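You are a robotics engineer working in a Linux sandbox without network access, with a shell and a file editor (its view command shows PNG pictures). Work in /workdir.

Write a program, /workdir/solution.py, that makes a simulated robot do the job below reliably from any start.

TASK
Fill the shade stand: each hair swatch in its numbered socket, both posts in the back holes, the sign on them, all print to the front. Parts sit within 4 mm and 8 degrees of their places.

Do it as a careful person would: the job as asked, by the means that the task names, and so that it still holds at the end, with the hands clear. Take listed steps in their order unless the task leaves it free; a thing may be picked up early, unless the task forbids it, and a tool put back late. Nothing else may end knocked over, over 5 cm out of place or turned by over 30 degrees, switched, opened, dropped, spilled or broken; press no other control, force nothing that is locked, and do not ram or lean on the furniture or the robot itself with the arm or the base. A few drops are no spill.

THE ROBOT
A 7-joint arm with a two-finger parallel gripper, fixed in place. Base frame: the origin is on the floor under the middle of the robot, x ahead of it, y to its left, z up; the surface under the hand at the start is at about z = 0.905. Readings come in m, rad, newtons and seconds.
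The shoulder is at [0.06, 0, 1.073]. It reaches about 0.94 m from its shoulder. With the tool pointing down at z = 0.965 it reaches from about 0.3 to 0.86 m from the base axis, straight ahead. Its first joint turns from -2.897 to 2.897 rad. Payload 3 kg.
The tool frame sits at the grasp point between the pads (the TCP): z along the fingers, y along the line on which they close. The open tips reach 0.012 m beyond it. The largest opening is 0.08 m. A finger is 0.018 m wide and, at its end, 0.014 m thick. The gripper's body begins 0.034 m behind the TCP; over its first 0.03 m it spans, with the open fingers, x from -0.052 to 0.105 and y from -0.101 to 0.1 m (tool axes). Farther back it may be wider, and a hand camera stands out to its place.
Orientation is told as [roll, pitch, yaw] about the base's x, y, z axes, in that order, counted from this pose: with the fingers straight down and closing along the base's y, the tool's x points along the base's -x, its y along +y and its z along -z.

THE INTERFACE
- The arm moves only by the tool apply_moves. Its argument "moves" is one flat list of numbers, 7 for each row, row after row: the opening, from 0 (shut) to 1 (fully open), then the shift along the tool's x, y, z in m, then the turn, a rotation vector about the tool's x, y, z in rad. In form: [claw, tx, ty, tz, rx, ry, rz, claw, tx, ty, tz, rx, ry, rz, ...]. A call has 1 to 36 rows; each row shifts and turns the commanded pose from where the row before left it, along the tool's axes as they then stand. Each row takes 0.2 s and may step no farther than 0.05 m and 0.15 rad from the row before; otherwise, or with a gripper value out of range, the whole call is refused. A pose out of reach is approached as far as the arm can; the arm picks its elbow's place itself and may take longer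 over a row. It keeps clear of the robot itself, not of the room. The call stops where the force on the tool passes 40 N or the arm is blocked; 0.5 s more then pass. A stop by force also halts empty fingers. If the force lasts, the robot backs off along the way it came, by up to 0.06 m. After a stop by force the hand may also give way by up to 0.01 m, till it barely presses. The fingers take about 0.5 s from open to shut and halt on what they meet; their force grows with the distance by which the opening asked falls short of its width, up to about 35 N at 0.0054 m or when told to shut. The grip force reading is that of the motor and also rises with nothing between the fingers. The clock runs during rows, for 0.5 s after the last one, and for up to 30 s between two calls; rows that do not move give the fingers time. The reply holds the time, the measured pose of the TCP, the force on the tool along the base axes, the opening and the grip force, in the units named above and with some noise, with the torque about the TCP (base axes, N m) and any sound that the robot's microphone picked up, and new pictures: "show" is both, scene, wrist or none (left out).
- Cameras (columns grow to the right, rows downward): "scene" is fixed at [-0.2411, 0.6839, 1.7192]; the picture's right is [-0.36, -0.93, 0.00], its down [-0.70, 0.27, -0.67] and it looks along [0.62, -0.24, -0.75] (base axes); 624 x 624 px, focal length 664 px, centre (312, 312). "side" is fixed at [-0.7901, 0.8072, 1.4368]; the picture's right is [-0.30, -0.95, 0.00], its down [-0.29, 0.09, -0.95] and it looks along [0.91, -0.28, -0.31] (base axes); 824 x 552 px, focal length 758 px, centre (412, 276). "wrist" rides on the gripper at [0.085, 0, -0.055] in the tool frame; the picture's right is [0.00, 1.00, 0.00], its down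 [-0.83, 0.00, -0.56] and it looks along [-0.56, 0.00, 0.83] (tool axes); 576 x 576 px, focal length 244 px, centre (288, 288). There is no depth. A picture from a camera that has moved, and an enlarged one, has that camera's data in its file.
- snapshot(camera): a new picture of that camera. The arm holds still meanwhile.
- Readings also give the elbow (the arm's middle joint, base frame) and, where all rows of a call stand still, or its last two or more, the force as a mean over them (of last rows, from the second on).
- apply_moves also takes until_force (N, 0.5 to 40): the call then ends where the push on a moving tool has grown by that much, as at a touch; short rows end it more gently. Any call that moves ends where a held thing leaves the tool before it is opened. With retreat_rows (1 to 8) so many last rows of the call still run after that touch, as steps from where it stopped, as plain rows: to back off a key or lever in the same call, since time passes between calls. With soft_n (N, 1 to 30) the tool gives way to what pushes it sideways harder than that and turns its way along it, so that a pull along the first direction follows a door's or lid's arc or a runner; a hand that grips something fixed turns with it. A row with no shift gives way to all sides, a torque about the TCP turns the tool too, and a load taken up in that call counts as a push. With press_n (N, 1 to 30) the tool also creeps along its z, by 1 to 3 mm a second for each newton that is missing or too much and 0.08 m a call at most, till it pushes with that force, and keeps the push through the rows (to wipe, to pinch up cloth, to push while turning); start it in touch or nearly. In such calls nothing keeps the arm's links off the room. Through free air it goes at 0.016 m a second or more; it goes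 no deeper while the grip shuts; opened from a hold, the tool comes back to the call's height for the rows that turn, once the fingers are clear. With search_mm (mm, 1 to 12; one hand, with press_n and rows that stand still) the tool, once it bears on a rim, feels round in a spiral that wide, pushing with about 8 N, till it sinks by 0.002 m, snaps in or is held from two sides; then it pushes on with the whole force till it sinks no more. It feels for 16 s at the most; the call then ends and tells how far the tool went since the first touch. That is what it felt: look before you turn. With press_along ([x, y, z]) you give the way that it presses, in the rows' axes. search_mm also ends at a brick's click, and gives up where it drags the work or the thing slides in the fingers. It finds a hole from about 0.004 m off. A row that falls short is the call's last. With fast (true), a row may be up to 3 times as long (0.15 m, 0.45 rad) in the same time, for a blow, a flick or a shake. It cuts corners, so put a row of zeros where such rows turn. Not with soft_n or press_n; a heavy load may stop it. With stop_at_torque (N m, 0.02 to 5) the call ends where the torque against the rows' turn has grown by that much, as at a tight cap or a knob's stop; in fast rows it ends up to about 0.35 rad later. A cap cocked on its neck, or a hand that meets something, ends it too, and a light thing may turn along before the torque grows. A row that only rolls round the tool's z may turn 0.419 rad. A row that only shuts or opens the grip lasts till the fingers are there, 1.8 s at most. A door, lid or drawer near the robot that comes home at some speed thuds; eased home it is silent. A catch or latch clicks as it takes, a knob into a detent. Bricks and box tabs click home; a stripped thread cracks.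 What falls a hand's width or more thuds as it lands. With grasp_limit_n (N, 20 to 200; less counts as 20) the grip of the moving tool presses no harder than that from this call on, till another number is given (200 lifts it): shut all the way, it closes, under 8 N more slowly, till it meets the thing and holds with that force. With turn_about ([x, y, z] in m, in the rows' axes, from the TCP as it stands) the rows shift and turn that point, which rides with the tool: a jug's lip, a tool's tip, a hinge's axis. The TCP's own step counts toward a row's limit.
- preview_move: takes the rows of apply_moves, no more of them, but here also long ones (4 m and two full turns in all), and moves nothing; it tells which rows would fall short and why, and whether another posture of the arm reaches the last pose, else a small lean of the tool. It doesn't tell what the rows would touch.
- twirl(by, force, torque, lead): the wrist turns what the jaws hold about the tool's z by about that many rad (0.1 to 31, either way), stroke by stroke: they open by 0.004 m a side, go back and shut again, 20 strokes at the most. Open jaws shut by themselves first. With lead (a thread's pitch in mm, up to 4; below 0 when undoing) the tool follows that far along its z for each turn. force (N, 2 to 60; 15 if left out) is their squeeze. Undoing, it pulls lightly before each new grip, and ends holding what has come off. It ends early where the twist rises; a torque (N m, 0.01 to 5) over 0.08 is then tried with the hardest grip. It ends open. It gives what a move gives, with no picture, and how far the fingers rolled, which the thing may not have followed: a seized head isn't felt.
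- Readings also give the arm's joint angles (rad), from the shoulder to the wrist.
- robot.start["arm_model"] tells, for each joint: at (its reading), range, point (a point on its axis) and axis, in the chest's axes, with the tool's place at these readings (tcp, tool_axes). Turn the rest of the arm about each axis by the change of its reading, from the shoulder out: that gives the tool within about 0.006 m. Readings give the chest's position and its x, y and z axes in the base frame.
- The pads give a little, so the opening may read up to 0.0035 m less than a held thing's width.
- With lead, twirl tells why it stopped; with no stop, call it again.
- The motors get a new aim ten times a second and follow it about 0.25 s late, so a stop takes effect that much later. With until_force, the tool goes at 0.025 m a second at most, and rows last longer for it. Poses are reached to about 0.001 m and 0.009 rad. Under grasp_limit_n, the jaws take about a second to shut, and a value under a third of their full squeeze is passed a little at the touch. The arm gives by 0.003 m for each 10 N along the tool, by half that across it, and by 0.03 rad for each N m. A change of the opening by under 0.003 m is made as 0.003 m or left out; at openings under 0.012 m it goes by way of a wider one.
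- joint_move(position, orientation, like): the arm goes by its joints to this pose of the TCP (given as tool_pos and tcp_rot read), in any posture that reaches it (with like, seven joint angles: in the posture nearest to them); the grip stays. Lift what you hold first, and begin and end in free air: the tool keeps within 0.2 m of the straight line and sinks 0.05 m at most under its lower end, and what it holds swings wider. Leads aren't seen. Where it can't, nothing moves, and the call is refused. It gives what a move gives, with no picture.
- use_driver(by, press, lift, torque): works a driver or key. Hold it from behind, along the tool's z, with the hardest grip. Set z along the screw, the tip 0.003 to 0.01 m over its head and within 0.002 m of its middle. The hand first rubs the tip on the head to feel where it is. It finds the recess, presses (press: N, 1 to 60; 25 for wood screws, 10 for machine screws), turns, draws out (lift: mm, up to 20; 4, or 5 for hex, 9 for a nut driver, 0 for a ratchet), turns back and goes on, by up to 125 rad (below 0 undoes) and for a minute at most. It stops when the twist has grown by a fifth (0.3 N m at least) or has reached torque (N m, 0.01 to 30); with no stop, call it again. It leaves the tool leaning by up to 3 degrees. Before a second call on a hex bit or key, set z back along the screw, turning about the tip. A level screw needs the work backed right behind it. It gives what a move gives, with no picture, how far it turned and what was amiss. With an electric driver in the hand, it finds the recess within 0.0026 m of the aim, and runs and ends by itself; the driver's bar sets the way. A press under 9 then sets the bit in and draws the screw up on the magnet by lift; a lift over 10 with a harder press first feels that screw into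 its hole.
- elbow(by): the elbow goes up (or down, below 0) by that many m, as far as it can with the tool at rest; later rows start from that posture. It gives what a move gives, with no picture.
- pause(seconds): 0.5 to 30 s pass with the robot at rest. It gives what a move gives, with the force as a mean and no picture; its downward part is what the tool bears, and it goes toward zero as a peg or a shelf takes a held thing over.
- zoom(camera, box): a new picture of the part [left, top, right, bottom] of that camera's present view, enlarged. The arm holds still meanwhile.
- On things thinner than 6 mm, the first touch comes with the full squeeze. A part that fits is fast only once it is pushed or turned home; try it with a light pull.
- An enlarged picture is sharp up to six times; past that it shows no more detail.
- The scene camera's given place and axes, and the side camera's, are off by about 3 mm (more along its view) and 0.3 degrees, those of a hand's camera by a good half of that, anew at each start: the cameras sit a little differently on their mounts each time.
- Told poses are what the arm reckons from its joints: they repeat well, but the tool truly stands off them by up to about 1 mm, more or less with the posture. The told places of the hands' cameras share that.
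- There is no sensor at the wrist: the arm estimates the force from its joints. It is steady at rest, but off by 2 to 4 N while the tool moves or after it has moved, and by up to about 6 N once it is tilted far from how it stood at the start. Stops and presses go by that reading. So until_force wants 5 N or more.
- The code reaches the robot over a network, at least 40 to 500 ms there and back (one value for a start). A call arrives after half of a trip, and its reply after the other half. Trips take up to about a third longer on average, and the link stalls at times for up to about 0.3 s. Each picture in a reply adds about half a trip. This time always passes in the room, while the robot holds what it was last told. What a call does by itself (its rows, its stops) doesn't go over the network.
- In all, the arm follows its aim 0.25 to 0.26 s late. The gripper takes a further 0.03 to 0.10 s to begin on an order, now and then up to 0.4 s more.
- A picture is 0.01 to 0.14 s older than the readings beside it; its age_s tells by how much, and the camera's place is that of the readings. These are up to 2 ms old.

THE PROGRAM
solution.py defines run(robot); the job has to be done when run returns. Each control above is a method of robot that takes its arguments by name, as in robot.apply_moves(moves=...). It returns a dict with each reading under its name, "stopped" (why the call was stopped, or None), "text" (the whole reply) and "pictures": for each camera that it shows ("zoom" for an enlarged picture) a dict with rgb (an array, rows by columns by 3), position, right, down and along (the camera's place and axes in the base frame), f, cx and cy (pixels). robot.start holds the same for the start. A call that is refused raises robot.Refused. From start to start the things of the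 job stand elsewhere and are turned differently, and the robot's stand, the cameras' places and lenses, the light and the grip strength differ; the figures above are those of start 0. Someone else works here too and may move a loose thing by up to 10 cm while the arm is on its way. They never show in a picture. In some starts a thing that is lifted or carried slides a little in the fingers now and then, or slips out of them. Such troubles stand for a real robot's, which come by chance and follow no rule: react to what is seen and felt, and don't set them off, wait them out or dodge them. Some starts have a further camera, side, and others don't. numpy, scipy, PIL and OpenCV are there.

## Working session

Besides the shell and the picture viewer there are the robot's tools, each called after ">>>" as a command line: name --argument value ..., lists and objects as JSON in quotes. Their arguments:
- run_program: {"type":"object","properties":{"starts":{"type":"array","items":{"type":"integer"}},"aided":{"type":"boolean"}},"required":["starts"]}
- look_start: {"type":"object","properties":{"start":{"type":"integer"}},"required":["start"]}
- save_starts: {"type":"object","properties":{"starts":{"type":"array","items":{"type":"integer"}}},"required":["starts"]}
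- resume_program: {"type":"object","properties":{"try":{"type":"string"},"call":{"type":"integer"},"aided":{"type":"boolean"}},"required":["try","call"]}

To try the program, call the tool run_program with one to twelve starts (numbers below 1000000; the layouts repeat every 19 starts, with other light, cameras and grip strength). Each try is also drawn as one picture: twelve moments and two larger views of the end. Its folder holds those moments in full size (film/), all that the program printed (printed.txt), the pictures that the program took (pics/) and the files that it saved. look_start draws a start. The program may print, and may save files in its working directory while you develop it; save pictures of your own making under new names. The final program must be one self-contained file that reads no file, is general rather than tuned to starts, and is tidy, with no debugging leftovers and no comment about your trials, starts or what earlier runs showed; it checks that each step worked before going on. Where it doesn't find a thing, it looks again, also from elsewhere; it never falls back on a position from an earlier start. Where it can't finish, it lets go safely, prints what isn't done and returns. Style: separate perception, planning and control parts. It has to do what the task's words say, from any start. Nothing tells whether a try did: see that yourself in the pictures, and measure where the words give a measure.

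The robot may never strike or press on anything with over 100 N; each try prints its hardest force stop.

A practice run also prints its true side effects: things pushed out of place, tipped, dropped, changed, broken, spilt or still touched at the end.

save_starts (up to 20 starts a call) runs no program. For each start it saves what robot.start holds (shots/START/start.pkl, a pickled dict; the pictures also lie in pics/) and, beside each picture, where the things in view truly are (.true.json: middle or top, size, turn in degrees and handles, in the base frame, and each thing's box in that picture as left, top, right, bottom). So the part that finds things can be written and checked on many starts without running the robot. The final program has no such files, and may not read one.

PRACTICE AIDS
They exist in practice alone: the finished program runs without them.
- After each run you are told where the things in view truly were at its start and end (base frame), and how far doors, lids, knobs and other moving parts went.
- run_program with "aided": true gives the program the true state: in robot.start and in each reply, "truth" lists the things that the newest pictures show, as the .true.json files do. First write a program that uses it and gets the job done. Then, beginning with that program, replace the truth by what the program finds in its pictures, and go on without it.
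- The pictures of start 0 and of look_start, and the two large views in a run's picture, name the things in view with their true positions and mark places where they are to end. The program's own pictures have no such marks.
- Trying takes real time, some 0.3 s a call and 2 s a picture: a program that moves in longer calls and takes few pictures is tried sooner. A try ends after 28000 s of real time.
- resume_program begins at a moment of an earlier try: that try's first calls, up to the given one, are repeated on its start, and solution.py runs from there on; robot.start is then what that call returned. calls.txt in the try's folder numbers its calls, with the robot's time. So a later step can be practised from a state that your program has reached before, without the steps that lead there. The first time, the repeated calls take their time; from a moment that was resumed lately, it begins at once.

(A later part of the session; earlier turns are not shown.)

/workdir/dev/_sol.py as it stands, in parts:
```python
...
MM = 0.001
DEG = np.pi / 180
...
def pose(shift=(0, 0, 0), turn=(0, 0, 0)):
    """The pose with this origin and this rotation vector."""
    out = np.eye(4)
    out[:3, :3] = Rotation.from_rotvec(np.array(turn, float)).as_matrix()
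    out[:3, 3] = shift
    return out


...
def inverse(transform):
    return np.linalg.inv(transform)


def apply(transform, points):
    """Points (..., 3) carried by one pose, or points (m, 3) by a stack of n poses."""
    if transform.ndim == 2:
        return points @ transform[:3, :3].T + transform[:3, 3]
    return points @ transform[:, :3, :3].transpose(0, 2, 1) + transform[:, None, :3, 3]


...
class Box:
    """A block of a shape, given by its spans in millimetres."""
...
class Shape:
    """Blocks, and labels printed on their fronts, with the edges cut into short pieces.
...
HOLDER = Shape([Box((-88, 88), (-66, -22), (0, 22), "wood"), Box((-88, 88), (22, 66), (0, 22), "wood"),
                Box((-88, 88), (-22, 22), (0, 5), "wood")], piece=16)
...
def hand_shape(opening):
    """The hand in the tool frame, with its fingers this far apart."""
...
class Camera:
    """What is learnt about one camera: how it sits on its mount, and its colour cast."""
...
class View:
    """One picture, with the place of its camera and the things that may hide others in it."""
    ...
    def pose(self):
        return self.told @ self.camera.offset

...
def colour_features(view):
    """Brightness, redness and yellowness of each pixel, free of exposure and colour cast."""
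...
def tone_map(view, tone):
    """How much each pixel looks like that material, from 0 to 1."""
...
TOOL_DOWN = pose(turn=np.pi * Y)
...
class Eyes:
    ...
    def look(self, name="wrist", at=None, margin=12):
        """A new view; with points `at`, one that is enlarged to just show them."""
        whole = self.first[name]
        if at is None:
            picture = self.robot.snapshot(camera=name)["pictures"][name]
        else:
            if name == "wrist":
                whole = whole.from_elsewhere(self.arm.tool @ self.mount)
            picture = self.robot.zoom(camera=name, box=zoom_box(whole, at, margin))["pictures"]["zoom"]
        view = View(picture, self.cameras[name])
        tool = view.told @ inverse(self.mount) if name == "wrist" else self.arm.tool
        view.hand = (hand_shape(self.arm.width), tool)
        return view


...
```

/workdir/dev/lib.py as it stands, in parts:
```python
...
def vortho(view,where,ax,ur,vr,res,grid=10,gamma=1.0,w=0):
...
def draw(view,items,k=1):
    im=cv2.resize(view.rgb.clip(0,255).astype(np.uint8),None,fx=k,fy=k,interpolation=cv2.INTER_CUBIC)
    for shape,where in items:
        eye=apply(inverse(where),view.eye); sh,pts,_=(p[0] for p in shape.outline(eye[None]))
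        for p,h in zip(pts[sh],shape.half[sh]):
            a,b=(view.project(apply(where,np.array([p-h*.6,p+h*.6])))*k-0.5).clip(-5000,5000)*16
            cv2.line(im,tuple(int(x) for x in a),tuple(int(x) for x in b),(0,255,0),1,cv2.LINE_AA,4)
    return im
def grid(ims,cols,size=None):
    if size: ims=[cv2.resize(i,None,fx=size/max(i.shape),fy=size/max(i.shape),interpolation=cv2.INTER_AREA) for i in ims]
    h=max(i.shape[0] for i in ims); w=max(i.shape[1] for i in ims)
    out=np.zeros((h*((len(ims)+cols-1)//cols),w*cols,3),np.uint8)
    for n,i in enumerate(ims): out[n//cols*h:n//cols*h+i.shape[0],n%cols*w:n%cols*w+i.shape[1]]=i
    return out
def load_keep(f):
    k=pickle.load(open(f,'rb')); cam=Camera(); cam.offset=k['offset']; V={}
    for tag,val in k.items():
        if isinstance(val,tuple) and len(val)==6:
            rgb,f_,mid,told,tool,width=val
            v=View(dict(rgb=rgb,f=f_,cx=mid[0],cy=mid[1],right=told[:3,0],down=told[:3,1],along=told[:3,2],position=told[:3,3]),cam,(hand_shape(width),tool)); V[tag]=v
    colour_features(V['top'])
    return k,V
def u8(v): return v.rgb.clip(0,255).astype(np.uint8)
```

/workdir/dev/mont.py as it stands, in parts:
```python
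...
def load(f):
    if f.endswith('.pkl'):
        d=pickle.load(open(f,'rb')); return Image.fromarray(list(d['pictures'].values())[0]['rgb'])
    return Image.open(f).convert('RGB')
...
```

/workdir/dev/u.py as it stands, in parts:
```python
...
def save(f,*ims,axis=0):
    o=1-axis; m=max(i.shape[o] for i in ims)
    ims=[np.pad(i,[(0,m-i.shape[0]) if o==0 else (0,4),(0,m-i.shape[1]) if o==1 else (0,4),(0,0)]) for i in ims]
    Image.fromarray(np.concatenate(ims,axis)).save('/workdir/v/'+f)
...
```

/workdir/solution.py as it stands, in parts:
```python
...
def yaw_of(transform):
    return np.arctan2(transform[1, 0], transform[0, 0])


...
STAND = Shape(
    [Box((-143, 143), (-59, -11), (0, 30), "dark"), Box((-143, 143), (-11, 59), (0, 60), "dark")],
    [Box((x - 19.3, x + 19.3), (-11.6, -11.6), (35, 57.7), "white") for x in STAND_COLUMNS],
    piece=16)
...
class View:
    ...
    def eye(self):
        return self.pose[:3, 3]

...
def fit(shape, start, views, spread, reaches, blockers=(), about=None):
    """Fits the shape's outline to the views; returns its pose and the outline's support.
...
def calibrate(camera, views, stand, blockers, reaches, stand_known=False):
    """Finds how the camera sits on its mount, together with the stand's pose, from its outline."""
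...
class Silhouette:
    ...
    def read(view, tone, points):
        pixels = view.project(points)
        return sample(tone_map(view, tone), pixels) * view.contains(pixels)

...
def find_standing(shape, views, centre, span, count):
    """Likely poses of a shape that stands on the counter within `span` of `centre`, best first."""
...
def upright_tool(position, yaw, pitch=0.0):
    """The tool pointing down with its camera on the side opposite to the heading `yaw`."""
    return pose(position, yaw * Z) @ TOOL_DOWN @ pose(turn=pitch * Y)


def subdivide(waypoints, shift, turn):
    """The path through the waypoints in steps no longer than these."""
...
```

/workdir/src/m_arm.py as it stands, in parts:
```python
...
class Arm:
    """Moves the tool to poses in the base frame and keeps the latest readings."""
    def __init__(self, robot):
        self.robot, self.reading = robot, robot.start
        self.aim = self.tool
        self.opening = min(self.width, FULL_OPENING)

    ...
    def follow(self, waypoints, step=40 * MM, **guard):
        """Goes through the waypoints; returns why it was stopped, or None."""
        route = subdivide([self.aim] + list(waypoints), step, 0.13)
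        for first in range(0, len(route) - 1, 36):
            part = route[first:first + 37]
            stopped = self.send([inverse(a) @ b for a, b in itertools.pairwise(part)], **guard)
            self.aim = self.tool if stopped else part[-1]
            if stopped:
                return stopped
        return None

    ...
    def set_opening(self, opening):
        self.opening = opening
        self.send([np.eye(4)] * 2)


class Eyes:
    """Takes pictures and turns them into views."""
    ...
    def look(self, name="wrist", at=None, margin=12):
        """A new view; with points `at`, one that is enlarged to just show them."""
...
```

View /workdir/v/b.png

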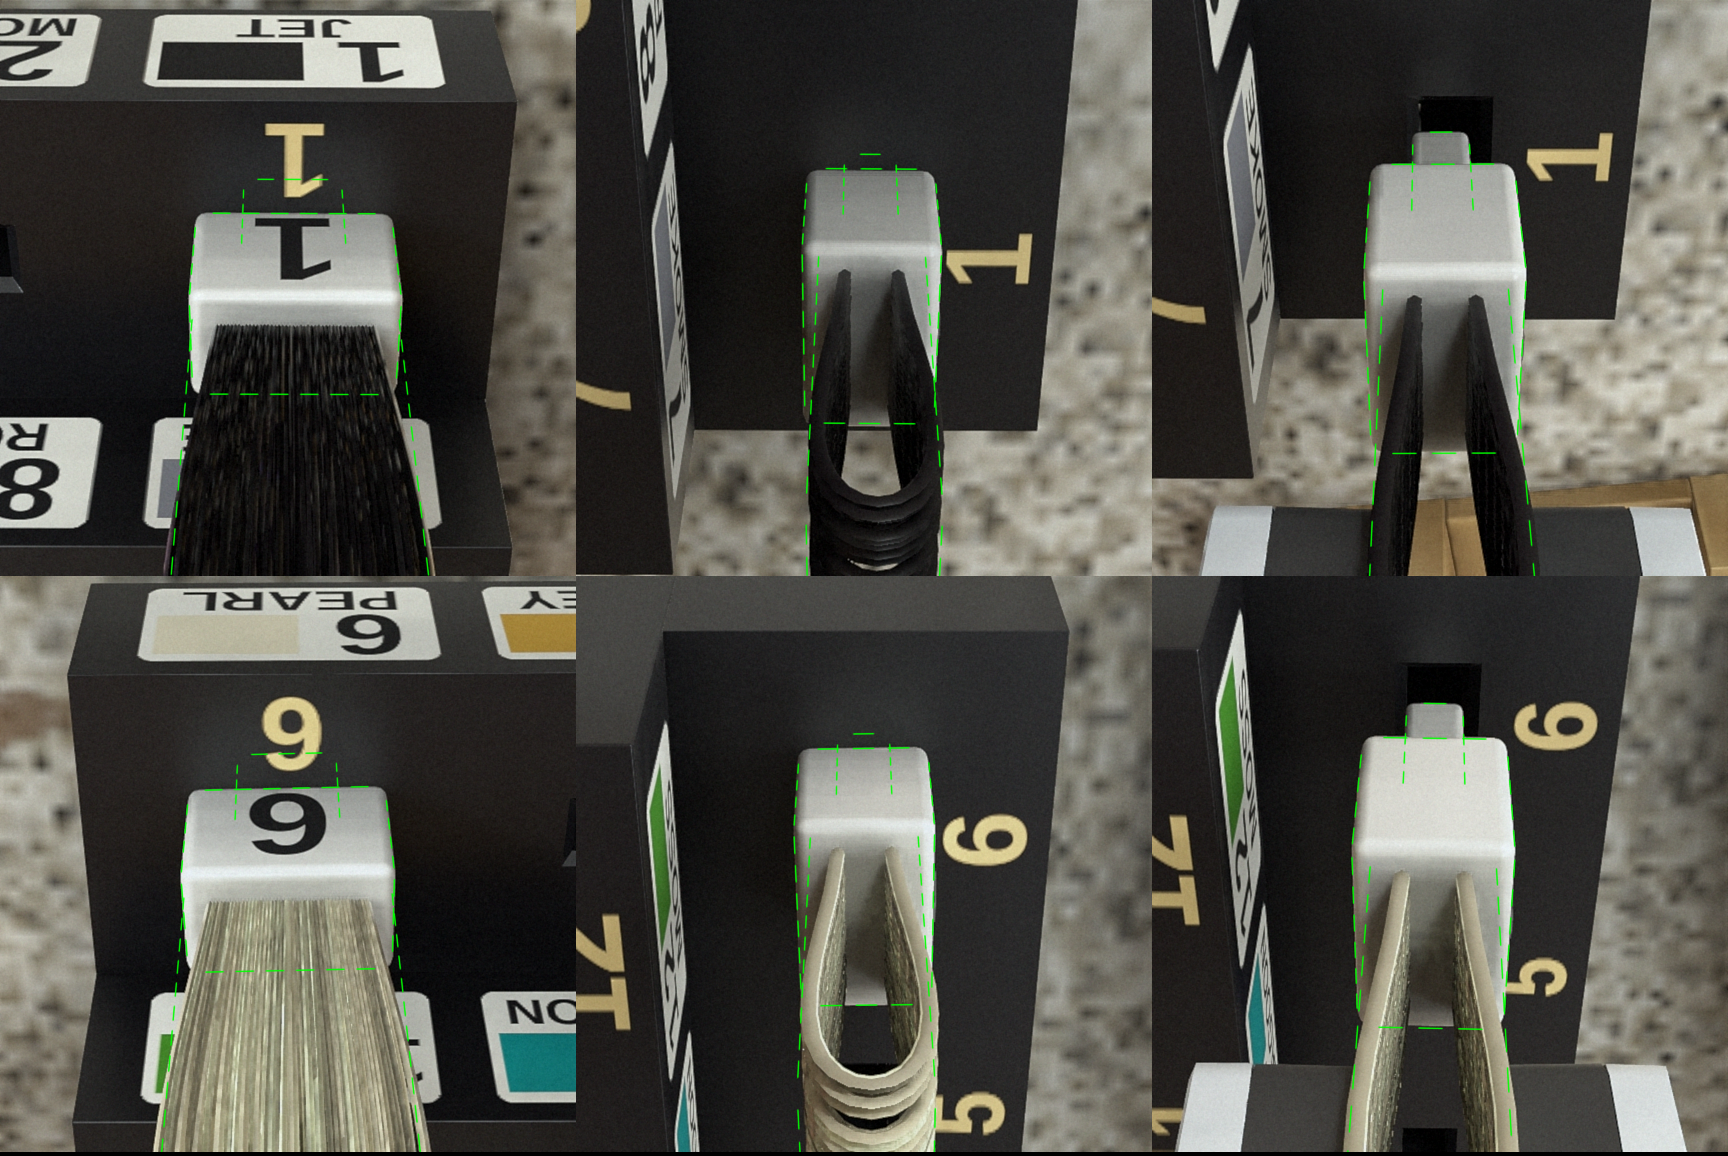

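```bash
cd /workdir/dev; cat > k3.py <<'EOF'
from lib import *
for s in (1,6):
    k,V=load_keep(f'/workdir/runs/006_start{s}/keep.pkl'); st=k['stand']
    log=pickle.load(open(f'/workdir/runs/006_start{s}/log.pkl','rb'))
    for i,(name,kw,r) in enumerate(log):
        if name=='apply_moves':
            p=apply(inverse(st),np.array(r['tool_pos']))/MM
            if abs(abs(p[0])-115)<5 and abs(p[1]+35)<5 and p[2]<110:
                print(s,i,len(kw['moves'])//7,kw.get('until_force'),p,np.array(r['tcp_rot'])/DEG,'F',st[:3,:3].T@np.array(r['contact_force']),'T',st[:3,:3].T@np.array(r['torque']),r['width'],r['gripper_force'],round(r['time'],1),(r['stopped'] or '')[:20])
print(log[-1][2].keys()); print([l for l in log if l[0]=='apply_moves'][-1][2]['text'][:1500])
EOF
python k3.py
cat > k4.py <<'EOF'
from lib import *
def build(p):
    hl,v0,v1,h,hp,lp=p
    return Shape([Box((-hl, hl), (-v1, -v0), (0, h), "wood"), Box((-hl, hl), (v0, v1), (0, h), "wood"),Box((-lp, lp), (-v0, v0), (0, hp), "wood")], piece=16)
ims=[]
for s in (1,6):
    k,V=load_keep(f'/workdir/runs/006_start{s}/keep.pkl'); st=k['stand']
    for n in ('green','black'):
        H=k['H'+n].copy(); H[2,3]=st[2,3]
        ims+=[vortho(V[n+'2'],H,(0,1),(-100,100),(-75,75),0.3,10,w=22)]
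        ims+=[draw(V[n+'1'],[(HOLDER,H)])]
save('a.png',grid(ims[:4],2))
EOF
python k4.py
```

```text
1 41 27 None [-115.784  -35.401  105.177] [  0.057   0.    134.817] F [ 1.131 -2.687  1.4  ] T [0.12  0.177 0.04 ] 0.0103 36.9 60.1 
1 43 6 12 [-115.431  -34.34    86.277] [  0.057   0.    134.817] F [-0.071 -2.051  3.1  ] T [ 0.092 -0.021  0.07 ] 0.01 36.8 62.5 stopped in row 6: th
1 44 2 None [-114.794  -35.118   86.077] [  0.057   0.    134.817] F [-0.071 -1.343  1.3  ] T [0.064 0.007 0.05 ] 0.0362 0.0 63.7 
1 61 13 None [114.449 -35.604 104.377] [ -0.115   0.115 135.275] F [-1.555  1.132  2.3  ] T [-0.219 -0.092  0.04 ] 0.0103 37.1 89.1 
1 63 6 12 [114.308 -35.18   84.577] [ -0.115   0.115 135.275] F [ 0.494 -1.768  2.2  ] T [0.064 0.148 0.06 ] 0.0103 37.3 91.4 stopped in row 6: th
1 64 2 None [114.308 -35.18   84.477] [ -0.115   0.115 135.275] F [ 0.636 -1.344  0.8  ] T [0.071 0.141 0.06 ] 0.0362 0.1 92.7 
6 41 27 None [-115.311  -34.82   105.288] [ -0.115   0.115 134.874] F [-0.92  -0.211  1.4  ] T [-0.071 -0.254 -0.11 ] 0.0101 40.3 64.5 
6 43 6 12 [-115.241  -35.174   99.788] [  0.      0.115 134.874] F [0.213 0.495 1.7  ] T [-0.198 -0.169  0.01 ] 0.0101 39.7 66.4 stopped in row 4: th
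6 44 2 None [-116.017  -34.253   99.888] [  0.      0.115 134.874] F [-0.636  0.496  1.4  ] T [-0.156 -0.155  0.01 ] 0.0361 0.0 67.7 
6 61 14 None [114.996 -34.02  104.288] [ -0.229  -0.172 135.505] F [-1.556 -0.28   0.   ] T [-0.248 -0.176  0.11 ] 0.0101 40.0 95.5 
6 63 6 12 [115.279 -34.02   97.788] [ -0.229  -0.172 135.505] F [-1.629 -1.341  2.4  ] T [-0.191 -0.162  0.13 ] 0.0101 40.1 97.5 stopped in row 4: th
6 64 2 None [115.279 -34.02   97.788] [ -0.229  -0.229 134.989] F [-1.84  -0.845  1.2  ] T [-0.156 -0.226  0.14 ] 0.0361 0.1 98.8 
dict_keys(['stopped', 'text', 'time', 'tool_pos', 'tcp_rot', 'contact_force', 'torque', 'width', 'gripper_force', 'joint angles', 'elbow', "joints allow a turn about the tool's z of", 'chest position', 'chest axes', 'truth', 'pictures'])
time: 110.5
tool_pos: [0.4658, 0.2339, 1.1543]
tcp_rot: [0.005, 0.0, 2.355]
contact_force: [-0.9, 1.1, -1.6]
torque: [-0.16, -0.12, -0.01]
width: 0.0361
gripper_force: 0.1
joint angles: [0.386, -0.286, 0.124, 2.162, 0.035, 1.269, -1.861]
elbow: [0.0461, 0.0049, 1.399]
joints allow a turn about the tool's z of: [4.712, -1.745]
chest position: [-0.0001, 0.0002, 1.0731]
chest axes: [[1.0, 0.0, 0.0], [0.0, 1.0, 0.0], [0.0, 0.0, 1.0]]
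```

View /workdir/v/a.png

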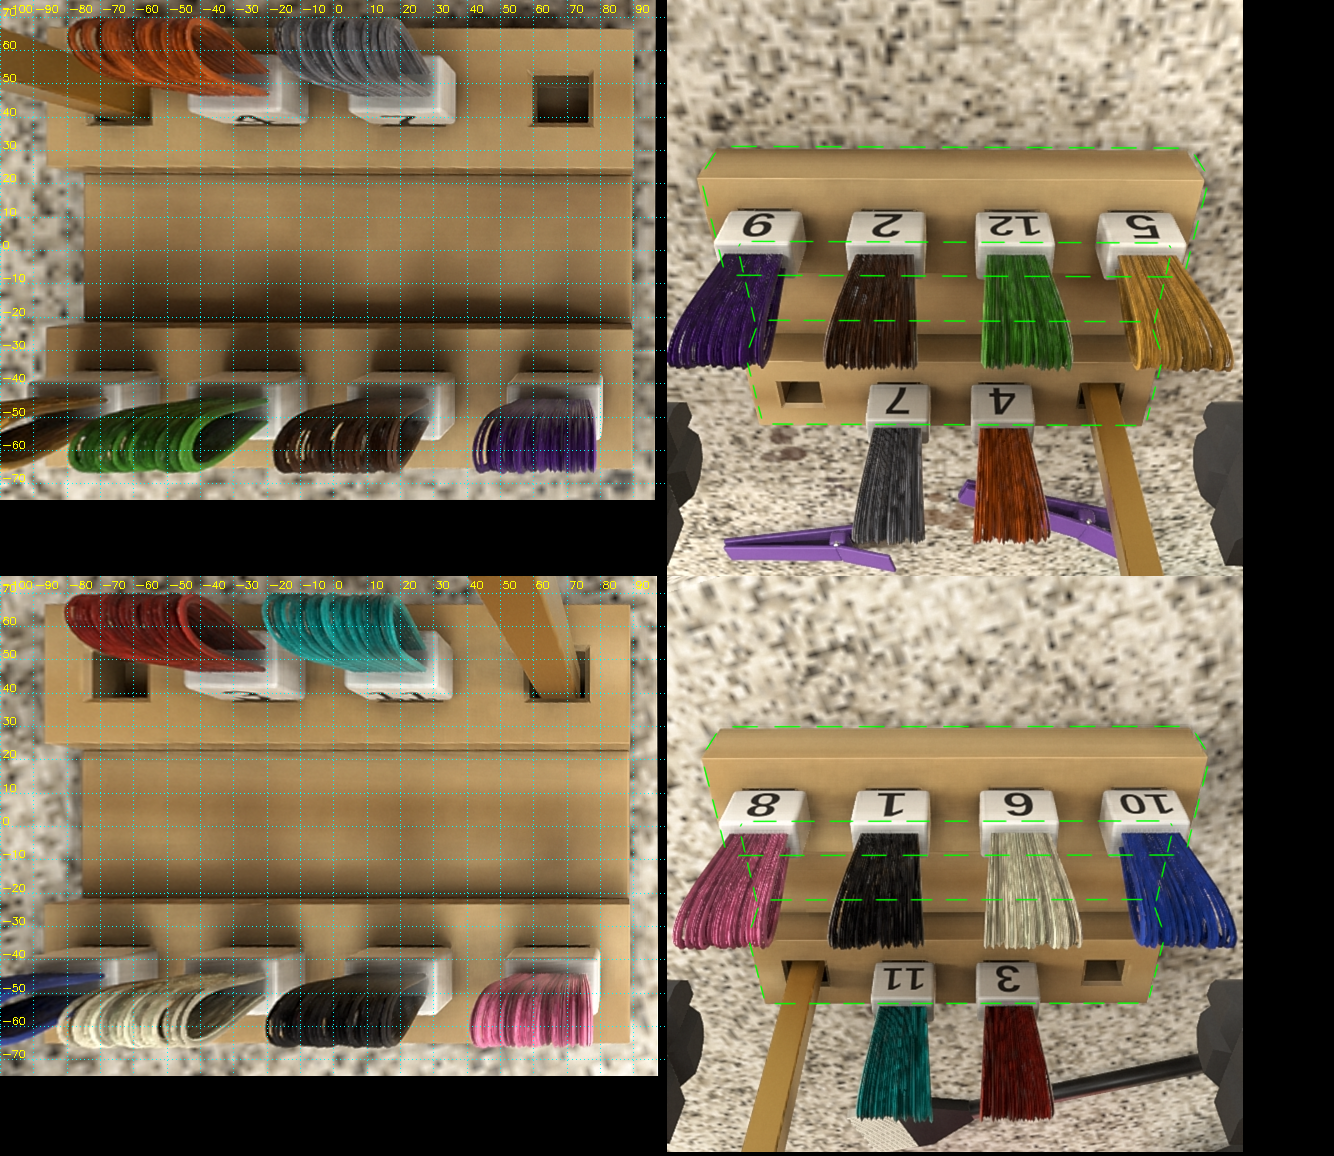

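```bash
cd /workdir/dev; df -h /workdir | tail -1; du -sh ../runs/*; ls ../runs/006_start1/pics | head -5; cat > k5.py <<'EOF'
from lib import *
for s in range(19):
    T={}
    for f in glob.glob(f'/workdir/shots/{s}/pics/*.true.json'):
        d=json.load(open(f)); d=d if isinstance(d,list) else d.get('things',d)
        for t in d: T[t['name']]=t
    if s==0: print(list(T))
    st=[t for n,t in T.items() if 'stand' in n][0]; W=pose(st['centre'][:2]+[0.905],(0,0,-45*DEG))
    def uv(n): 
        return (apply(inverse(W),np.array(T[n]['centre']))/MM)[:2].round().astype(int).tolist()+[round(T[n]['yaw']+45),round(np.hypot(*T[n]['centre'][:2]),2)] if n in T else None
    print(s,st['name'][-8:],st['centre'][:2],round(np.hypot(*st['centre'][:2]),2),[uv(n) for n in ('gold hair swatch','purple hair swatch','blue hair swatch','pink hair swatch')],[uv(n) for n in T if 'sign' in n])
print([(n,uv(n)[:2],T[n]['size']) for n in T if 'swatch' not in n and 'centre' in T[n]])
EOF
python k5.py; cat t_coarse.py
```

```text
/dev/vda        252G  1.9G   80G   3% /
2.1M	../runs/002_start6
37M	../runs/003_start3
60M	../runs/004_start3
99M	../runs/005_start1
48M	../runs/006_start1
50M	../runs/006_start6
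000_scene.json
000_scene.png
000_side.json
000_side.png
000_wrist.json
['black hair swatch', 'brown hair swatch', 'red hair swatch', 'orange hair swatch', 'gold hair swatch', 'cream hair swatch', 'grey hair swatch', 'pink hair swatch', 'purple hair swatch', 'blue hair swatch', 'teal hair swatch', 'green hair swatch', 'gold sign post', 'black shade sign', 'wooden swatch holder']
from lib import *
def truth(s):
    T={}
    for f in glob.glob(f'/workdir/shots/{s}/pics/*.true.json'):
        for t in json.load(open(f))['things']: T[t['name']]=t
    return T
def fmt(r): return ' '.join(f'[{sc:.2f} {W[0,3]:.3f} {W[1,3]:.3f} {yaw_of(W)/DEG:.0f}]' for sc,W in r)
for s in map(int,sys.argv[1:]):
    d=pickle.load(open(f'/workdir/shots/{s}/start.pkl','rb')); T=truth(s)
    t0=time.time()
    vs=[View(d['pictures'][c],Camera()) for c in ('scene','wrist')]
    r=find_standing(STAND,vs,(0,0),0.9,3)
    print(s,'stand',fmt(r),T.get('black shade stand',{}).get('centre'),round(time.time()-t0,1))
    r=find_standing(STAND,vs[:1],(0,0),0.9,3)
    print('   scene only',fmt(r))Traceback (most recent call last):
  File "/workdir/dev/k5.py", line 8, in <module>
    st=[t for n,t in T.items() if 'stand' in n][0]; W=pose(st['centre'][:2]+[0.905],(0,0,-45*DEG))
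       ~~~~~~~~~~~~~~~~~~~~~~~~~~~~~~~~~~~~~~~~^^^
IndexError: list index out of range
```

```bash
cd /workdir/dev; cat > k5.py <<'EOF'
from lib import *
for s in range(19):
    T={}
    for f in glob.glob(f'/workdir/shots/{s}/pics/*.true.json'):
        for t in json.load(open(f))['things']: T[t['name']]=t
    st=[t for n,t in T.items() if 'stand' in n]
    if not st: continue
    st=st[0]; W=pose(st['centre'][:2]+[0.905],(0,0,-45*DEG))
    def uv(n): 
        return (apply(inverse(W),np.array(T[n]['centre']))/MM)[:2].round().astype(int).tolist()+[round(T[n]['yaw']+45),round(float(np.hypot(*T[n]['centre'][:2])),2)] if n in T else None
    print(s,st['centre'][:2],round(np.hypot(*st['centre'][:2]),2),[uv(n) for n in ('gold hair swatch','purple hair swatch','blue hair swatch','pink hair swatch')],[uv(n) for n in T if 'sign' in n and 'post' not in n])
print([(n,uv(n)[:2],T[n]['size']) for n in T if 'swatch' not in n and 'centre' in T[n]])
EOF
python k5.py; ls ../runs/006_start1/pics | tail -5; cat ../runs/006_start1/pics/$(ls ../runs/006_start1/pics | grep json | tail -1) | tr -d ' \n' | cut -c1-600
```

```text
1 [0.445, 0.374] 0.58 [[-382, -88, -1, 0.59], [-250, -90, -1, 0.53], [241, -64, -16, 0.59], [368, -100, -16, 0.64]] [[57, -105, 7, 0.49]]
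3 [0.409, 0.48] 0.63 [[-342, -120, 7, 0.64], [-211, -104, 7, 0.59], [215, -106, 5, 0.55], [346, -94, 5, 0.61]] [[37, -134, 4, 0.49]]
4 [0.339, 0.48] 0.59 [[-378, -129, -1, 0.66], [-245, -131, -1, 0.57], [192, -98, -1, 0.49], [325, -101, -1, 0.53]] [[-41, -103, -4, 0.5]]
10 [0.339, 0.48] 0.59 [[-404, -50, -24, 0.73], [-283, -103, -24, 0.61], [226, -123, 16, 0.47], [354, -86, 16, 0.55]] [[6, -116, 10, 0.47]]
11 [0.409, 0.409] 0.58 [[-334, -62, 8, 0.62], [-204, -42, 8, 0.57], [231, -71, -26, 0.56], [349, -129, -26, 0.57]] [[-12, -120, 7, 0.46]]
13 [0.409, 0.48] 0.63 [[-346, -98, -6, 0.66], [-216, -111, -6, 0.58], [225, -52, -4, 0.6], [356, -61, -4, 0.65]] [[25, -141, 0, 0.49]]
14 [0.409, 0.551] 0.69 [[-390, -81, -13, 0.77], [-262, -111, -13, 0.67], [244, -21, -13, 0.67], [372, -51, -13, 0.68]] [[-1, -111, 10, 0.58]]
17 [0.445, 0.445] 0.63 [[-374, -78, -11, 0.67], [-244, -104, -11, 0.58], [255, -33, 1, 0.65], [387, -31, 1, 0.71]] [[56, -125, 11, 0.51]]
18 [0.445, 0.374] 0.58 [[-382, -68, -9, 0.61], [-252, -89, -9, 0.53], [256, -83, 8, 0.58], [387, -64, 8, 0.68]] [[50, -118, 6, 0.47]]
[('gold sign post', [374, 25], [0.012, 0.012, 0.125]), ('black shade sign', [50, -118], [0.25, 0.022, 0.05]), ('black shade stand', [0, 0], [0.286, 0.118, 0.06])]
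082_zoom.png
085_zoom.json
085_zoom.png
087_zoom.json
087_zoom.png
{"position":[0.5701,0.1993,1.0966],"right":[-0.706,-0.7082,0.0015],"down":[-0.5842,0.5837,0.564],"along":[-0.4004,0.3973,-0.8257],"f":1465.0,"cx":294.0,"cy":354.0,"age_s":0.083}
```

```bash
cd /workdir; cat > dev/hook.py <<'EOF'


# ---- development recorder ----
import pickle as _pk, time as _tm, sys as _sys
class _Rec:
    def __init__(s, robot):
        s._r = robot; s.start = robot.start; s.Refused = robot.Refused; s.log = []; s._add('start', {}, robot.start)
    def _add(s, name, kw, r):
        d = {k: v for k, v in r.items() if k != 'pictures'}
        d['pictures'] = {c: {k: v for k, v in p.items() if k != 'rgb'} for c, p in r.get('pictures', {}).items()}
        f = _sys._getframe(2); who = []
        while f and f.f_code.co_name not in ('run', '<module>'):
            who.append(f.f_code.co_name); f = f.f_back
        d['who'] = who[::-1]; d['notes'] = list(_NOTES); _NOTES.clear()
        s.log.append((name, kw, d))
        if 'truth' in r: _TRUTH[:] = r['truth']
    def __getattr__(s, name):
        f = getattr(s._r, name)
        def g(**kw):
            if _BEFORE: kw = _BEFORE[0](s, name, kw) or kw
            r = f(**kw); s._add(name, kw, r); return r
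        return g
_TRUTH = []; _NOTES = []; _BEFORE = []
def _wrap(name, show):
    old = globals()[name]
    def new(*a, **k):
        out = old(*a, **k); _NOTES.append((name, _sys._getframe(1).f_code.co_name, show(a, k, out))); return out
    globals()[name] = new
_wrap('fit', lambda a, k, o: (a[1].copy(), o[0].copy(), o[1]))
_wrap('calibrate', lambda a, k, o: (a[0].offset.copy(), o[0].copy(), o[1]))
_run = run
def run(robot):
    rec = _Rec(robot); globals()['_REC'] = rec; t0 = _tm.process_time()
    try:
        _run(rec)
    finally:
        rec.log.append(('end', {}, dict(notes=list(_NOTES), who=[], pictures={})))
        _pk.dump(rec.log, open('log.pkl', 'wb')); print('cpu', round(_tm.process_time() - t0, 1), 'calls', len(rec.log))
EOF
python - <<'EOF'
import re
p='/workdir/src/m_arm.py'; s=open(p).read()
s=s.replace('''        self.aim = self.tool
        self.opening''','''        self.opening''').replace("subdivide([self.aim] +","subdivide([self.tool] +").replace("            self.aim = self.tool if stopped else part[-1]\n","").replace("[np.eye(4)] * 2","[np.eye(4)]")
open(p,'w').write(s)
EOF
cat > dev/exp2.py <<'EOF'


def run(robot):
    arm=Arm(robot); eyes=Eyes(robot,arm)
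    stand=find_standing(STAND,[eyes.first['scene'],eyes.first['wrist']],(0,0),0.9,3)[0][1]
    def tool(W,p,yaw,pitch=0): return upright_tool(apply(W,np.array(p)*MM),yaw_of(W)+yaw*DEG,pitch*DEG)
    tops=[]
    for u in (0,-250,250):
        st=arm.follow([tool(stand,(u,-70,310),90,12)]); tops.append(eyes.look())
        if st: print(st)
    stand,s=fit(STAND,stand,tops,(15,15,0,0,0,3),(16,10,5,3))
    vs=[]
    for i,(p,yaw,pitch) in enumerate((((0,-20,230),90,0),((0,0,230),90,25),((0,0,220),225,0),((-60,0,180),180,0),((60,0,180),180,0),((60,0,180),180,-20))):
        arm.follow([tool(stand,p,yaw,pitch)]); vs.append(eyes.look(at=apply(stand,STAND.corners)))
    stand,s2=calibrate(eyes.cameras['wrist'],vs,stand,[],(6,4,2,1,1)); print(stand[:3,3].round(4),round(s,2),round(s2,2))
    T={t['name']:t for t in robot.start['truth']}
    for n,du in (('green hair swatch',0.022),('black hair swatch',-0.022)):
        if n not in T: continue
        t=T[n]; W=pose(t['centre'][:2]+[0.905],(0,0,t['yaw']*DEG))@pose((du,0.044,0))
        for i,(p,yaw,pitch) in enumerate((((0,0,220),90,20),((0,-85,185),90,0))):
            arm.follow([tool(W,p,yaw,pitch)]); eyes.look(at=apply(W,HOLDER.corners),margin=30)
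    for mv in ([1,0,0,0.01,0,0,0],[1,0.9,0,0,0,0,0],[1,0,0,0,0,0,3.0,1,0,0,0,0,0,3.0]):
        r=robot.preview_move(moves=mv)
        if robot.start['time']==0 and 'side' in eyes.first: print({k:v for k,v in r.items() if k not in('truth',)})
EOF
cat > dev/build.sh <<'EOF'
#!/bin/bash
# usage: build.sh [extra dev files...]
cd /workdir; cat src/[a-z]_*.py "$@" > solution.py; python -m py_compile solution.py && wc -l solution.py
EOF
chmod +x dev/build.sh; dev/build.sh dev/exp2.py dev/hook.py
```

```text
675 solution.py
```

>>> run_program --starts '[0,2,5,14]' --aided true

```text
start 0: the program ran to its end; ended at 45 s after 29 calls; force stops 0; side effects: none; picture: runs/007_start0/film.png
truly, at the start (base frame, m): black hair swatch middle [0.605, 0.218, 0.952], turned -45.0 degrees; brown hair swatch middle [0.186, 0.662, 0.952], turned -31.0 degrees; red hair swatch middle [0.637, 0.313, 0.952], turned -45.0 degrees; orange hair swatch middle [0.194, 0.762, 0.952], turned -31.0 degrees; gold hair swatch middle [0.11, 0.707, 0.952], turned -31.0 degrees; cream hair swatch middle [0.574, 0.249, 0.952], turned -45.0 degrees; grey hair swatch middle [0.232, 0.74, 0.952], turned -31.0 degrees; pink hair swatch middle [0.636, 0.187, 0.952], turned -45.0 degrees; purple hair swatch middle [0.224, 0.64, 0.952], turned -31.0 degrees; blue hair swatch middle [0.543, 0.28, 0.952], turned -45.0 degrees; teal hair swatch middle [0.668, 0.282, 0.952], turned -45.0 degrees; green hair swatch middle [0.148, 0.685, 0.952], turned -31.0 degrees; gold sign post middle [0.156, 0.785, 0.972], turned -31.0 degrees; gold sign post middle [0.7, 0.251, 0.972], turned -45.0 degrees; black shade sign middle [0.319, 0.477, 0.93], turned -40.0 degrees; wooden swatch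 holder middle [0.621, 0.266, 0.916], turned -45.0 degrees
truly, at the end (base frame, m): black hair swatch middle [0.605, 0.218, 0.952], turned -45.0 degrees; brown hair swatch middle [0.186, 0.662, 0.952], turned -31.0 degrees; red hair swatch middle [0.637, 0.313, 0.952], turned -45.0 degrees; orange hair swatch middle [0.194, 0.762, 0.952], turned -31.0 degrees; gold hair swatch middle [0.11, 0.707, 0.952], turned -31.0 degrees; cream hair swatch middle [0.574, 0.249, 0.952], turned -45.0 degrees; grey hair swatch middle [0.232, 0.74, 0.952], turned -31.0 degrees; pink hair swatch middle [0.636, 0.187, 0.952], turned -45.0 degrees; purple hair swatch middle [0.224, 0.64, 0.952], turned -31.0 degrees; blue hair swatch middle [0.543, 0.28, 0.952], turned -45.0 degrees; teal hair swatch middle [0.668, 0.282, 0.952], turned -45.0 degrees; green hair swatch middle [0.148, 0.685, 0.952], turned -31.0 degrees; gold sign post middle [0.156, 0.785, 0.972], turned -31.0 degrees; gold sign post middle [0.7, 0.251, 0.972], turned -45.0 degrees; black shade sign middle [0.319, 0.477, 0.93], turned -40.0 degrees; wooden swatch holder middle [0.621, 0.266, 0.916], turned -45.0 degrees
[0.4454 0.5153 0.9031] 0.59 0.83
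{'stopped': None, 'text': 'every row is in reach', 'every row is in reach': '', 'pictures': {}}
{'stopped': None, 'text': 'every row is in reach', 'every row is in reach': '', 'pictures': {}}
{'stopped': None, 'text': 'would fall short: row 2 (row 2: joint 2, 7 at its end (1 is at the shoulder); short by 0.0 m and 2.688 rad; another posture of the arm reaches the last pose)', 'would fall short': 'row 2 (row 2: joint 2, 7 at its end (1 is at the shoulder); short by 0.0 m and 2.688 rad; another posture of the arm reaches the last pose)', 'pictures': {}}
cpu 3.3 calls 31

start 2: the program ran to its end; ended at 39 s after 29 calls; force stops 0; side effects: none; picture: runs/007_start2/film.png
truly, at the start (base frame, m): black hair swatch middle [0.562, 0.089, 0.952], turned -46.0 degrees; brown hair swatch middle [0.158, 0.522, 0.952], turned -27.0 degrees; red hair swatch middle [0.596, 0.184, 0.952], turned -46.0 degrees; orange hair swatch middle [0.159, 0.622, 0.952], turned -27.0 degrees; gold hair swatch middle [0.079, 0.561, 0.952], turned -27.0 degrees; cream hair swatch middle [0.531, 0.121, 0.952], turned -46.0 degrees; grey hair swatch middle [0.198, 0.602, 0.952], turned -27.0 degrees; pink hair swatch middle [0.592, 0.058, 0.952], turned -46.0 degrees; purple hair swatch middle [0.197, 0.502, 0.952], turned -27.0 degrees; blue hair swatch middle [0.501, 0.153, 0.952], turned -46.0 degrees; teal hair swatch middle [0.626, 0.152, 0.952], turned -46.0 degrees; green hair swatch middle [0.119, 0.542, 0.952], turned -27.0 degrees; gold sign post middle [0.12, 0.642, 0.972], turned -27.0 degrees; gold sign post middle [0.657, 0.12, 0.972], turned -46.0 degrees; black shade sign middle [0.312, 0.325, 0.93], turned -52.0 degrees; wooden swatch holder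 middle [0.159, 0.572, 0.916], turned -27.0 degrees
truly, at the end (base frame, m): black hair swatch middle [0.562, 0.089, 0.952], turned -46.0 degrees; brown hair swatch middle [0.158, 0.522, 0.952], turned -27.0 degrees; red hair swatch middle [0.596, 0.184, 0.952], turned -46.0 degrees; orange hair swatch middle [0.159, 0.622, 0.952], turned -27.0 degrees; gold hair swatch middle [0.079, 0.561, 0.952], turned -27.0 degrees; cream hair swatch middle [0.531, 0.121, 0.952], turned -46.0 degrees; grey hair swatch middle [0.198, 0.602, 0.952], turned -27.0 degrees; pink hair swatch middle [0.592, 0.058, 0.952], turned -46.0 degrees; purple hair swatch middle [0.197, 0.502, 0.952], turned -27.0 degrees; blue hair swatch middle [0.501, 0.153, 0.952], turned -46.0 degrees; teal hair swatch middle [0.626, 0.152, 0.952], turned -46.0 degrees; green hair swatch middle [0.119, 0.542, 0.952], turned -27.0 degrees; gold sign post middle [0.12, 0.642, 0.972], turned -27.0 degrees; gold sign post middle [0.657, 0.12, 0.972], turned -46.0 degrees; black shade sign middle [0.312, 0.325, 0.93], turned -52.0 degrees; wooden swatch holder middle [0.579, 0.137, 0.916], turned -46.0 degrees
[0.4101 0.4098 0.9041] 0.61 0.87
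{'stopped': None, 'text': 'every row is in reach', 'every row is in reach': '', 'pictures': {}}
{'stopped': None, 'text': 'every row is in reach', 'every row is in reach': '', 'pictures': {}}
{'stopped': None, 'text': 'would fall short: row 2 (row 2: joint 2, 7 at its end (1 is at the shoulder); short by 0.001 m and 2.374 rad; another posture of the arm reaches the last pose)', 'would fall short': 'row 2 (row 2: joint 2, 7 at its end (1 is at the shoulder); short by 0.001 m and 2.374 rad; another posture of the arm reaches the last pose)', 'pictures': {}}
cpu 3.4 calls 31

start 5: the program ran to its end; ended at 48 s after 29 calls; force stops 0; side effects: none; picture: runs/007_start5/film.png
truly, at the start (base frame, m): black hair swatch middle [0.684, 0.165, 0.952], turned -15.0 degrees; brown hair swatch middle [0.269, 0.539, 0.952], turned -46.0 degrees; red hair swatch middle [0.665, 0.264, 0.952], turned -15.0 degrees; orange hair swatch middle [0.303, 0.633, 0.952], turned -46.0 degrees; gold hair swatch middle [0.208, 0.602, 0.952], turned -46.0 degrees; cream hair swatch middle [0.641, 0.177, 0.952], turned -15.0 degrees; grey hair swatch middle [0.334, 0.602, 0.952], turned -46.0 degrees; pink hair swatch middle [0.726, 0.154, 0.952], turned -15.0 degrees; purple hair swatch middle [0.3, 0.507, 0.952], turned -46.0 degrees; blue hair swatch middle [0.599, 0.188, 0.952], turned -15.0 degrees; teal hair swatch middle [0.707, 0.252, 0.952], turned -15.0 degrees; green hair swatch middle [0.239, 0.57, 0.952], turned -46.0 degrees; gold sign post middle [0.272, 0.665, 0.972], turned -46.0 degrees; gold sign post middle [0.75, 0.241, 0.972], turned -15.0 degrees; black shade sign middle [0.449, 0.355, 0.93], turned -38.0 degrees; wooden swatch holder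 middle [0.286, 0.586, 0.916], turned -46.0 degrees
truly, at the end (base frame, m): black hair swatch middle [0.684, 0.165, 0.952], turned -15.0 degrees; brown hair swatch middle [0.269, 0.539, 0.952], turned -46.0 degrees; red hair swatch middle [0.665, 0.264, 0.952], turned -15.0 degrees; orange hair swatch middle [0.303, 0.633, 0.952], turned -46.0 degrees; gold hair swatch middle [0.208, 0.602, 0.952], turned -46.0 degrees; cream hair swatch middle [0.641, 0.177, 0.952], turned -15.0 degrees; grey hair swatch middle [0.334, 0.602, 0.952], turned -46.0 degrees; pink hair swatch middle [0.726, 0.154, 0.952], turned -15.0 degrees; purple hair swatch middle [0.3, 0.507, 0.952], turned -46.0 degrees; blue hair swatch middle [0.599, 0.188, 0.952], turned -15.0 degrees; teal hair swatch middle [0.707, 0.252, 0.952], turned -15.0 degrees; green hair swatch middle [0.239, 0.57, 0.952], turned -46.0 degrees; gold sign post middle [0.272, 0.665, 0.972], turned -46.0 degrees; gold sign post middle [0.75, 0.241, 0.972], turned -15.0 degrees; black shade sign middle [0.449, 0.355, 0.93], turned -38.0 degrees; wooden swatch holder middle [0.674, 0.214, 0.916], turned -15.0 degrees
[0.5149 0.4449 0.9034] 0.63 0.82
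{'stopped': None, 'text': 'every row is in reach', 'every row is in reach': '', 'pictures': {}}
{'stopped': None, 'text': 'would fall short: row 1 (row 1: the arm is stretched; short by 0.066 m and 0.0 rad; no clear posture reaches the last pose from here; it does with the tool turned by [-0.454, -0.262, 0.0] rad about the base axes)', 'would fall short': 'row 1 (row 1: the arm is stretched; short by 0.066 m and 0.0 rad; no clear posture reaches the last pose from here; it does with the tool turned by [-0.454, -0.262, 0.0] rad about the base axes)', 'pictures': {}}
{'stopped': None, 'text': 'would fall short: row 2 (row 2: joint 7 at its end (1 is at the shoulder); short by 0.0 m and 2.112 rad; another posture of the arm reaches the last pose)', 'would fall short': 'row 2 (row 2: joint 7 at its end (1 is at the shoulder); short by 0.0 m and 2.112 rad; another posture of the arm reaches the last pose)', 'pictures': {}}
cpu 3.3 calls 31

start 14: the program ran to its end; ended at 40 s after 29 calls; force stops 0; side effects: none; picture: runs/007_start14/film.png
truly, at the start (base frame, m): black hair swatch middle [0.613, 0.289, 0.952], turned -58.0 degrees; brown hair swatch middle [0.122, 0.695, 0.952], turned -58.0 degrees; red hair swatch middle [0.666, 0.374, 0.952], turned -58.0 degrees; orange hair swatch middle [0.175, 0.78, 0.952], turned -58.0 degrees; gold hair swatch middle [0.076, 0.77, 0.952], turned -58.0 degrees; cream hair swatch middle [0.59, 0.326, 0.952], turned -58.0 degrees; grey hair swatch middle [0.198, 0.743, 0.952], turned -58.0 degrees; pink hair swatch middle [0.636, 0.252, 0.952], turned -58.0 degrees; purple hair swatch middle [0.145, 0.658, 0.952], turned -58.0 degrees; blue hair swatch middle [0.567, 0.364, 0.952], turned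 -58.0 degrees; teal hair swatch middle [0.689, 0.337, 0.952], turned -58.0 degrees; green hair swatch middle [0.099, 0.733, 0.952], turned -58.0 degrees; gold sign post middle [0.152, 0.817, 0.972], turned -58.0 degrees; gold sign post middle [0.713, 0.299, 0.972], turned -58.0 degrees; black shade sign middle [0.33, 0.473, 0.93], turned -35.0 degrees; black shade stand middle [0.409, 0.551, 0.935], turned -45.0 degrees
truly, at the end (base frame, m): black hair swatch middle [0.613, 0.289, 0.952], turned -58.0 degrees; brown hair swatch middle [0.122, 0.695, 0.952], turned -58.0 degrees; red hair swatch middle [0.666, 0.374, 0.952], turned -58.0 degrees; orange hair swatch middle [0.175, 0.78, 0.952], turned -58.0 degrees; gold hair swatch middle [0.076, 0.77, 0.952], turned -58.0 degrees; cream hair swatch middle [0.59, 0.326, 0.952], turned -58.0 degrees; grey hair swatch middle [0.198, 0.743, 0.952], turned -58.0 degrees; pink hair swatch middle [0.636, 0.252, 0.952], turned -58.0 degrees; purple hair swatch middle [0.145, 0.658, 0.952], turned -58.0 degrees; blue hair swatch middle [0.567, 0.364, 0.952], turned -58.0 degrees; teal hair swatch middle [0.689, 0.337, 0.952], turned -58.0 degrees; green hair swatch middle [0.099, 0.733, 0.952], turned -58.0 degrees; gold sign post middle [0.152, 0.817, 0.972], turned -58.0 degrees; gold sign post middle [0.713, 0.299, 0.972], turned -58.0 degrees; black shade sign middle [0.33, 0.473, 0.93], turned -35.0 degrees; wooden swatch holder middle [0.64, 0.331, 0.916], turned -58.0 degrees
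[0.4088 0.551  0.9034] 0.7 0.8
{'stopped': None, 'text': 'every row is in reach', 'every row is in reach': '', 'pictures': {}}
{'stopped': None, 'text': 'would fall short: row 1 (row 1: joint 2, 4 at its end (1 is at the shoulder); short by 0.422 m and 0.0 rad; another posture of the arm reaches the last pose)', 'would fall short': 'row 1 (row 1: joint 2, 4 at its end (1 is at the shoulder); short by 0.422 m and 0.0 rad; another posture of the arm reaches the last pose)', 'pictures': {}}
{'stopped': None, 'text': 'would fall short: row 1, 2 (row 1: joint 2, 7 at its end (1 is at the shoulder); short by 0.001 m and 0.105 rad; another posture of the arm reaches the last pose)', 'would fall short': 'row 1, 2 (row 1: joint 2, 7 at its end (1 is at the shoulder); short by 0.001 m and 0.105 rad; another posture of the arm reaches the last pose)', 'pictures': {}}
cpu 3.6 calls 31
```

```bash
cd /workdir/dev; cat >> lib.py <<'EOF'
import os
class Run:
    def __init__(s,d):
        if not d.startswith('/'): d=sorted(glob.glob(f'/workdir/runs/{d}'))[-1]
        s.d=d; s.log=pickle.load(open(d+'/log.pkl','rb')); s.cams={c:Camera() for c in s.log[0][2]['pictures']}
        s.mount=None; s.first={c:s.view(0,c) for c in s.cams}; s.mount=inverse(s.tool(0))@s.first['wrist'].told
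        for v in s.first.values(): colour_features(v)
        s.shots=[i for i,l in enumerate(s.log) if l[0] in('zoom','snapshot')]
        s.stand=s.offset=None
        for l in s.log:
            for n in l[2]['notes']:
                if n[0]=='calibrate' and s.stand is None: s.offset,s.stand=n[2][:2]
    def calibrated(s): s.cams['wrist'].offset=s.offset; return s
    def reading(s,i):
        while 'tool_pos' not in s.log[i][2]: i-=1
        return s.log[i][2]
    def tool(s,i):
        r=s.reading(i); return pose(r['tool_pos'],Rotation.from_euler('xyz',r['tcp_rot']).as_rotvec())@TOOL_DOWN
    def truth(s,i):
        while 'truth' not in s.log[i][2]: i-=1
        return s.log[i][2]['truth']
    def picture(s,i,key):
        p=dict(s.log[i][2]['pictures'][key]); p['rgb']=np.array(Image.open(f'{s.d}/pics/{i:03d}_{key}.png').convert('RGB')); return p
    def view(s,i,key=None):
        name,kw,r=s.log[i]; cam=key or kw['camera']; key=key or list(r['pictures'])[0]
        v=View(s.picture(i,key),s.cams[cam])
        v.hand=(hand_shape(s.reading(i)['width']),v.told@inverse(s.mount) if cam=='wrist' and s.mount is not None else s.tool(i))
        return v
def tpose(t,z): return pose(t['centre'][:2]+[z],(0,0,t['yaw']*DEG))
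def true_holders(T):
    T={t['name']:t for t in T}
    return [tpose(T[n],0.905)@pose((du,0.044,0)) for n,du in (('green hair swatch',0.022),('black hair swatch',-0.022))]
def g8(m): return np.repeat((m.clip(0,1)*255).astype(np.uint8)[...,None],3,-1)
EOF
cat > k6.py <<'EOF'
from lib import *
ims=[]
for s in (0,2,5,14):
    R=Run(f'007_start{s}').calibrated()
    for i in (R.shots[1],R.shots[9]):
        v=R.view(i); ims+=[u8(v),g8(tone_map(v,'wood'))]
save('a.png',grid(ims,4,440))
EOF
python k6.py
```

```text
Traceback (most recent call last):
  File "/workdir/dev/k6.py", line 6, in <module>
    v=R.view(i); ims+=[u8(v),g8(tone_map(v,'wood'))]
  File "/workdir/dev/lib.py", line 71, in view
    v=View(s.picture(i,key),s.cams[cam])
           ~~~~~~~~~^^^^^^^
  File "/workdir/dev/lib.py", line 68, in picture
    p=dict(s.log[i][2]['pictures'][key]); p['rgb']=np.array(Image.open(f'{s.d}/pics/{i:03d}_{key}.png').convert('RGB')); return p
                                                            ~~~~~~~~~~^^^^^^^^^^^^^^^^^^^^^^^^^^^^^^^^^
FileNotFoundError: [Errno 2] No such file or directory: '/workdir/runs/007_start0/pics/004_wrist.png'
```

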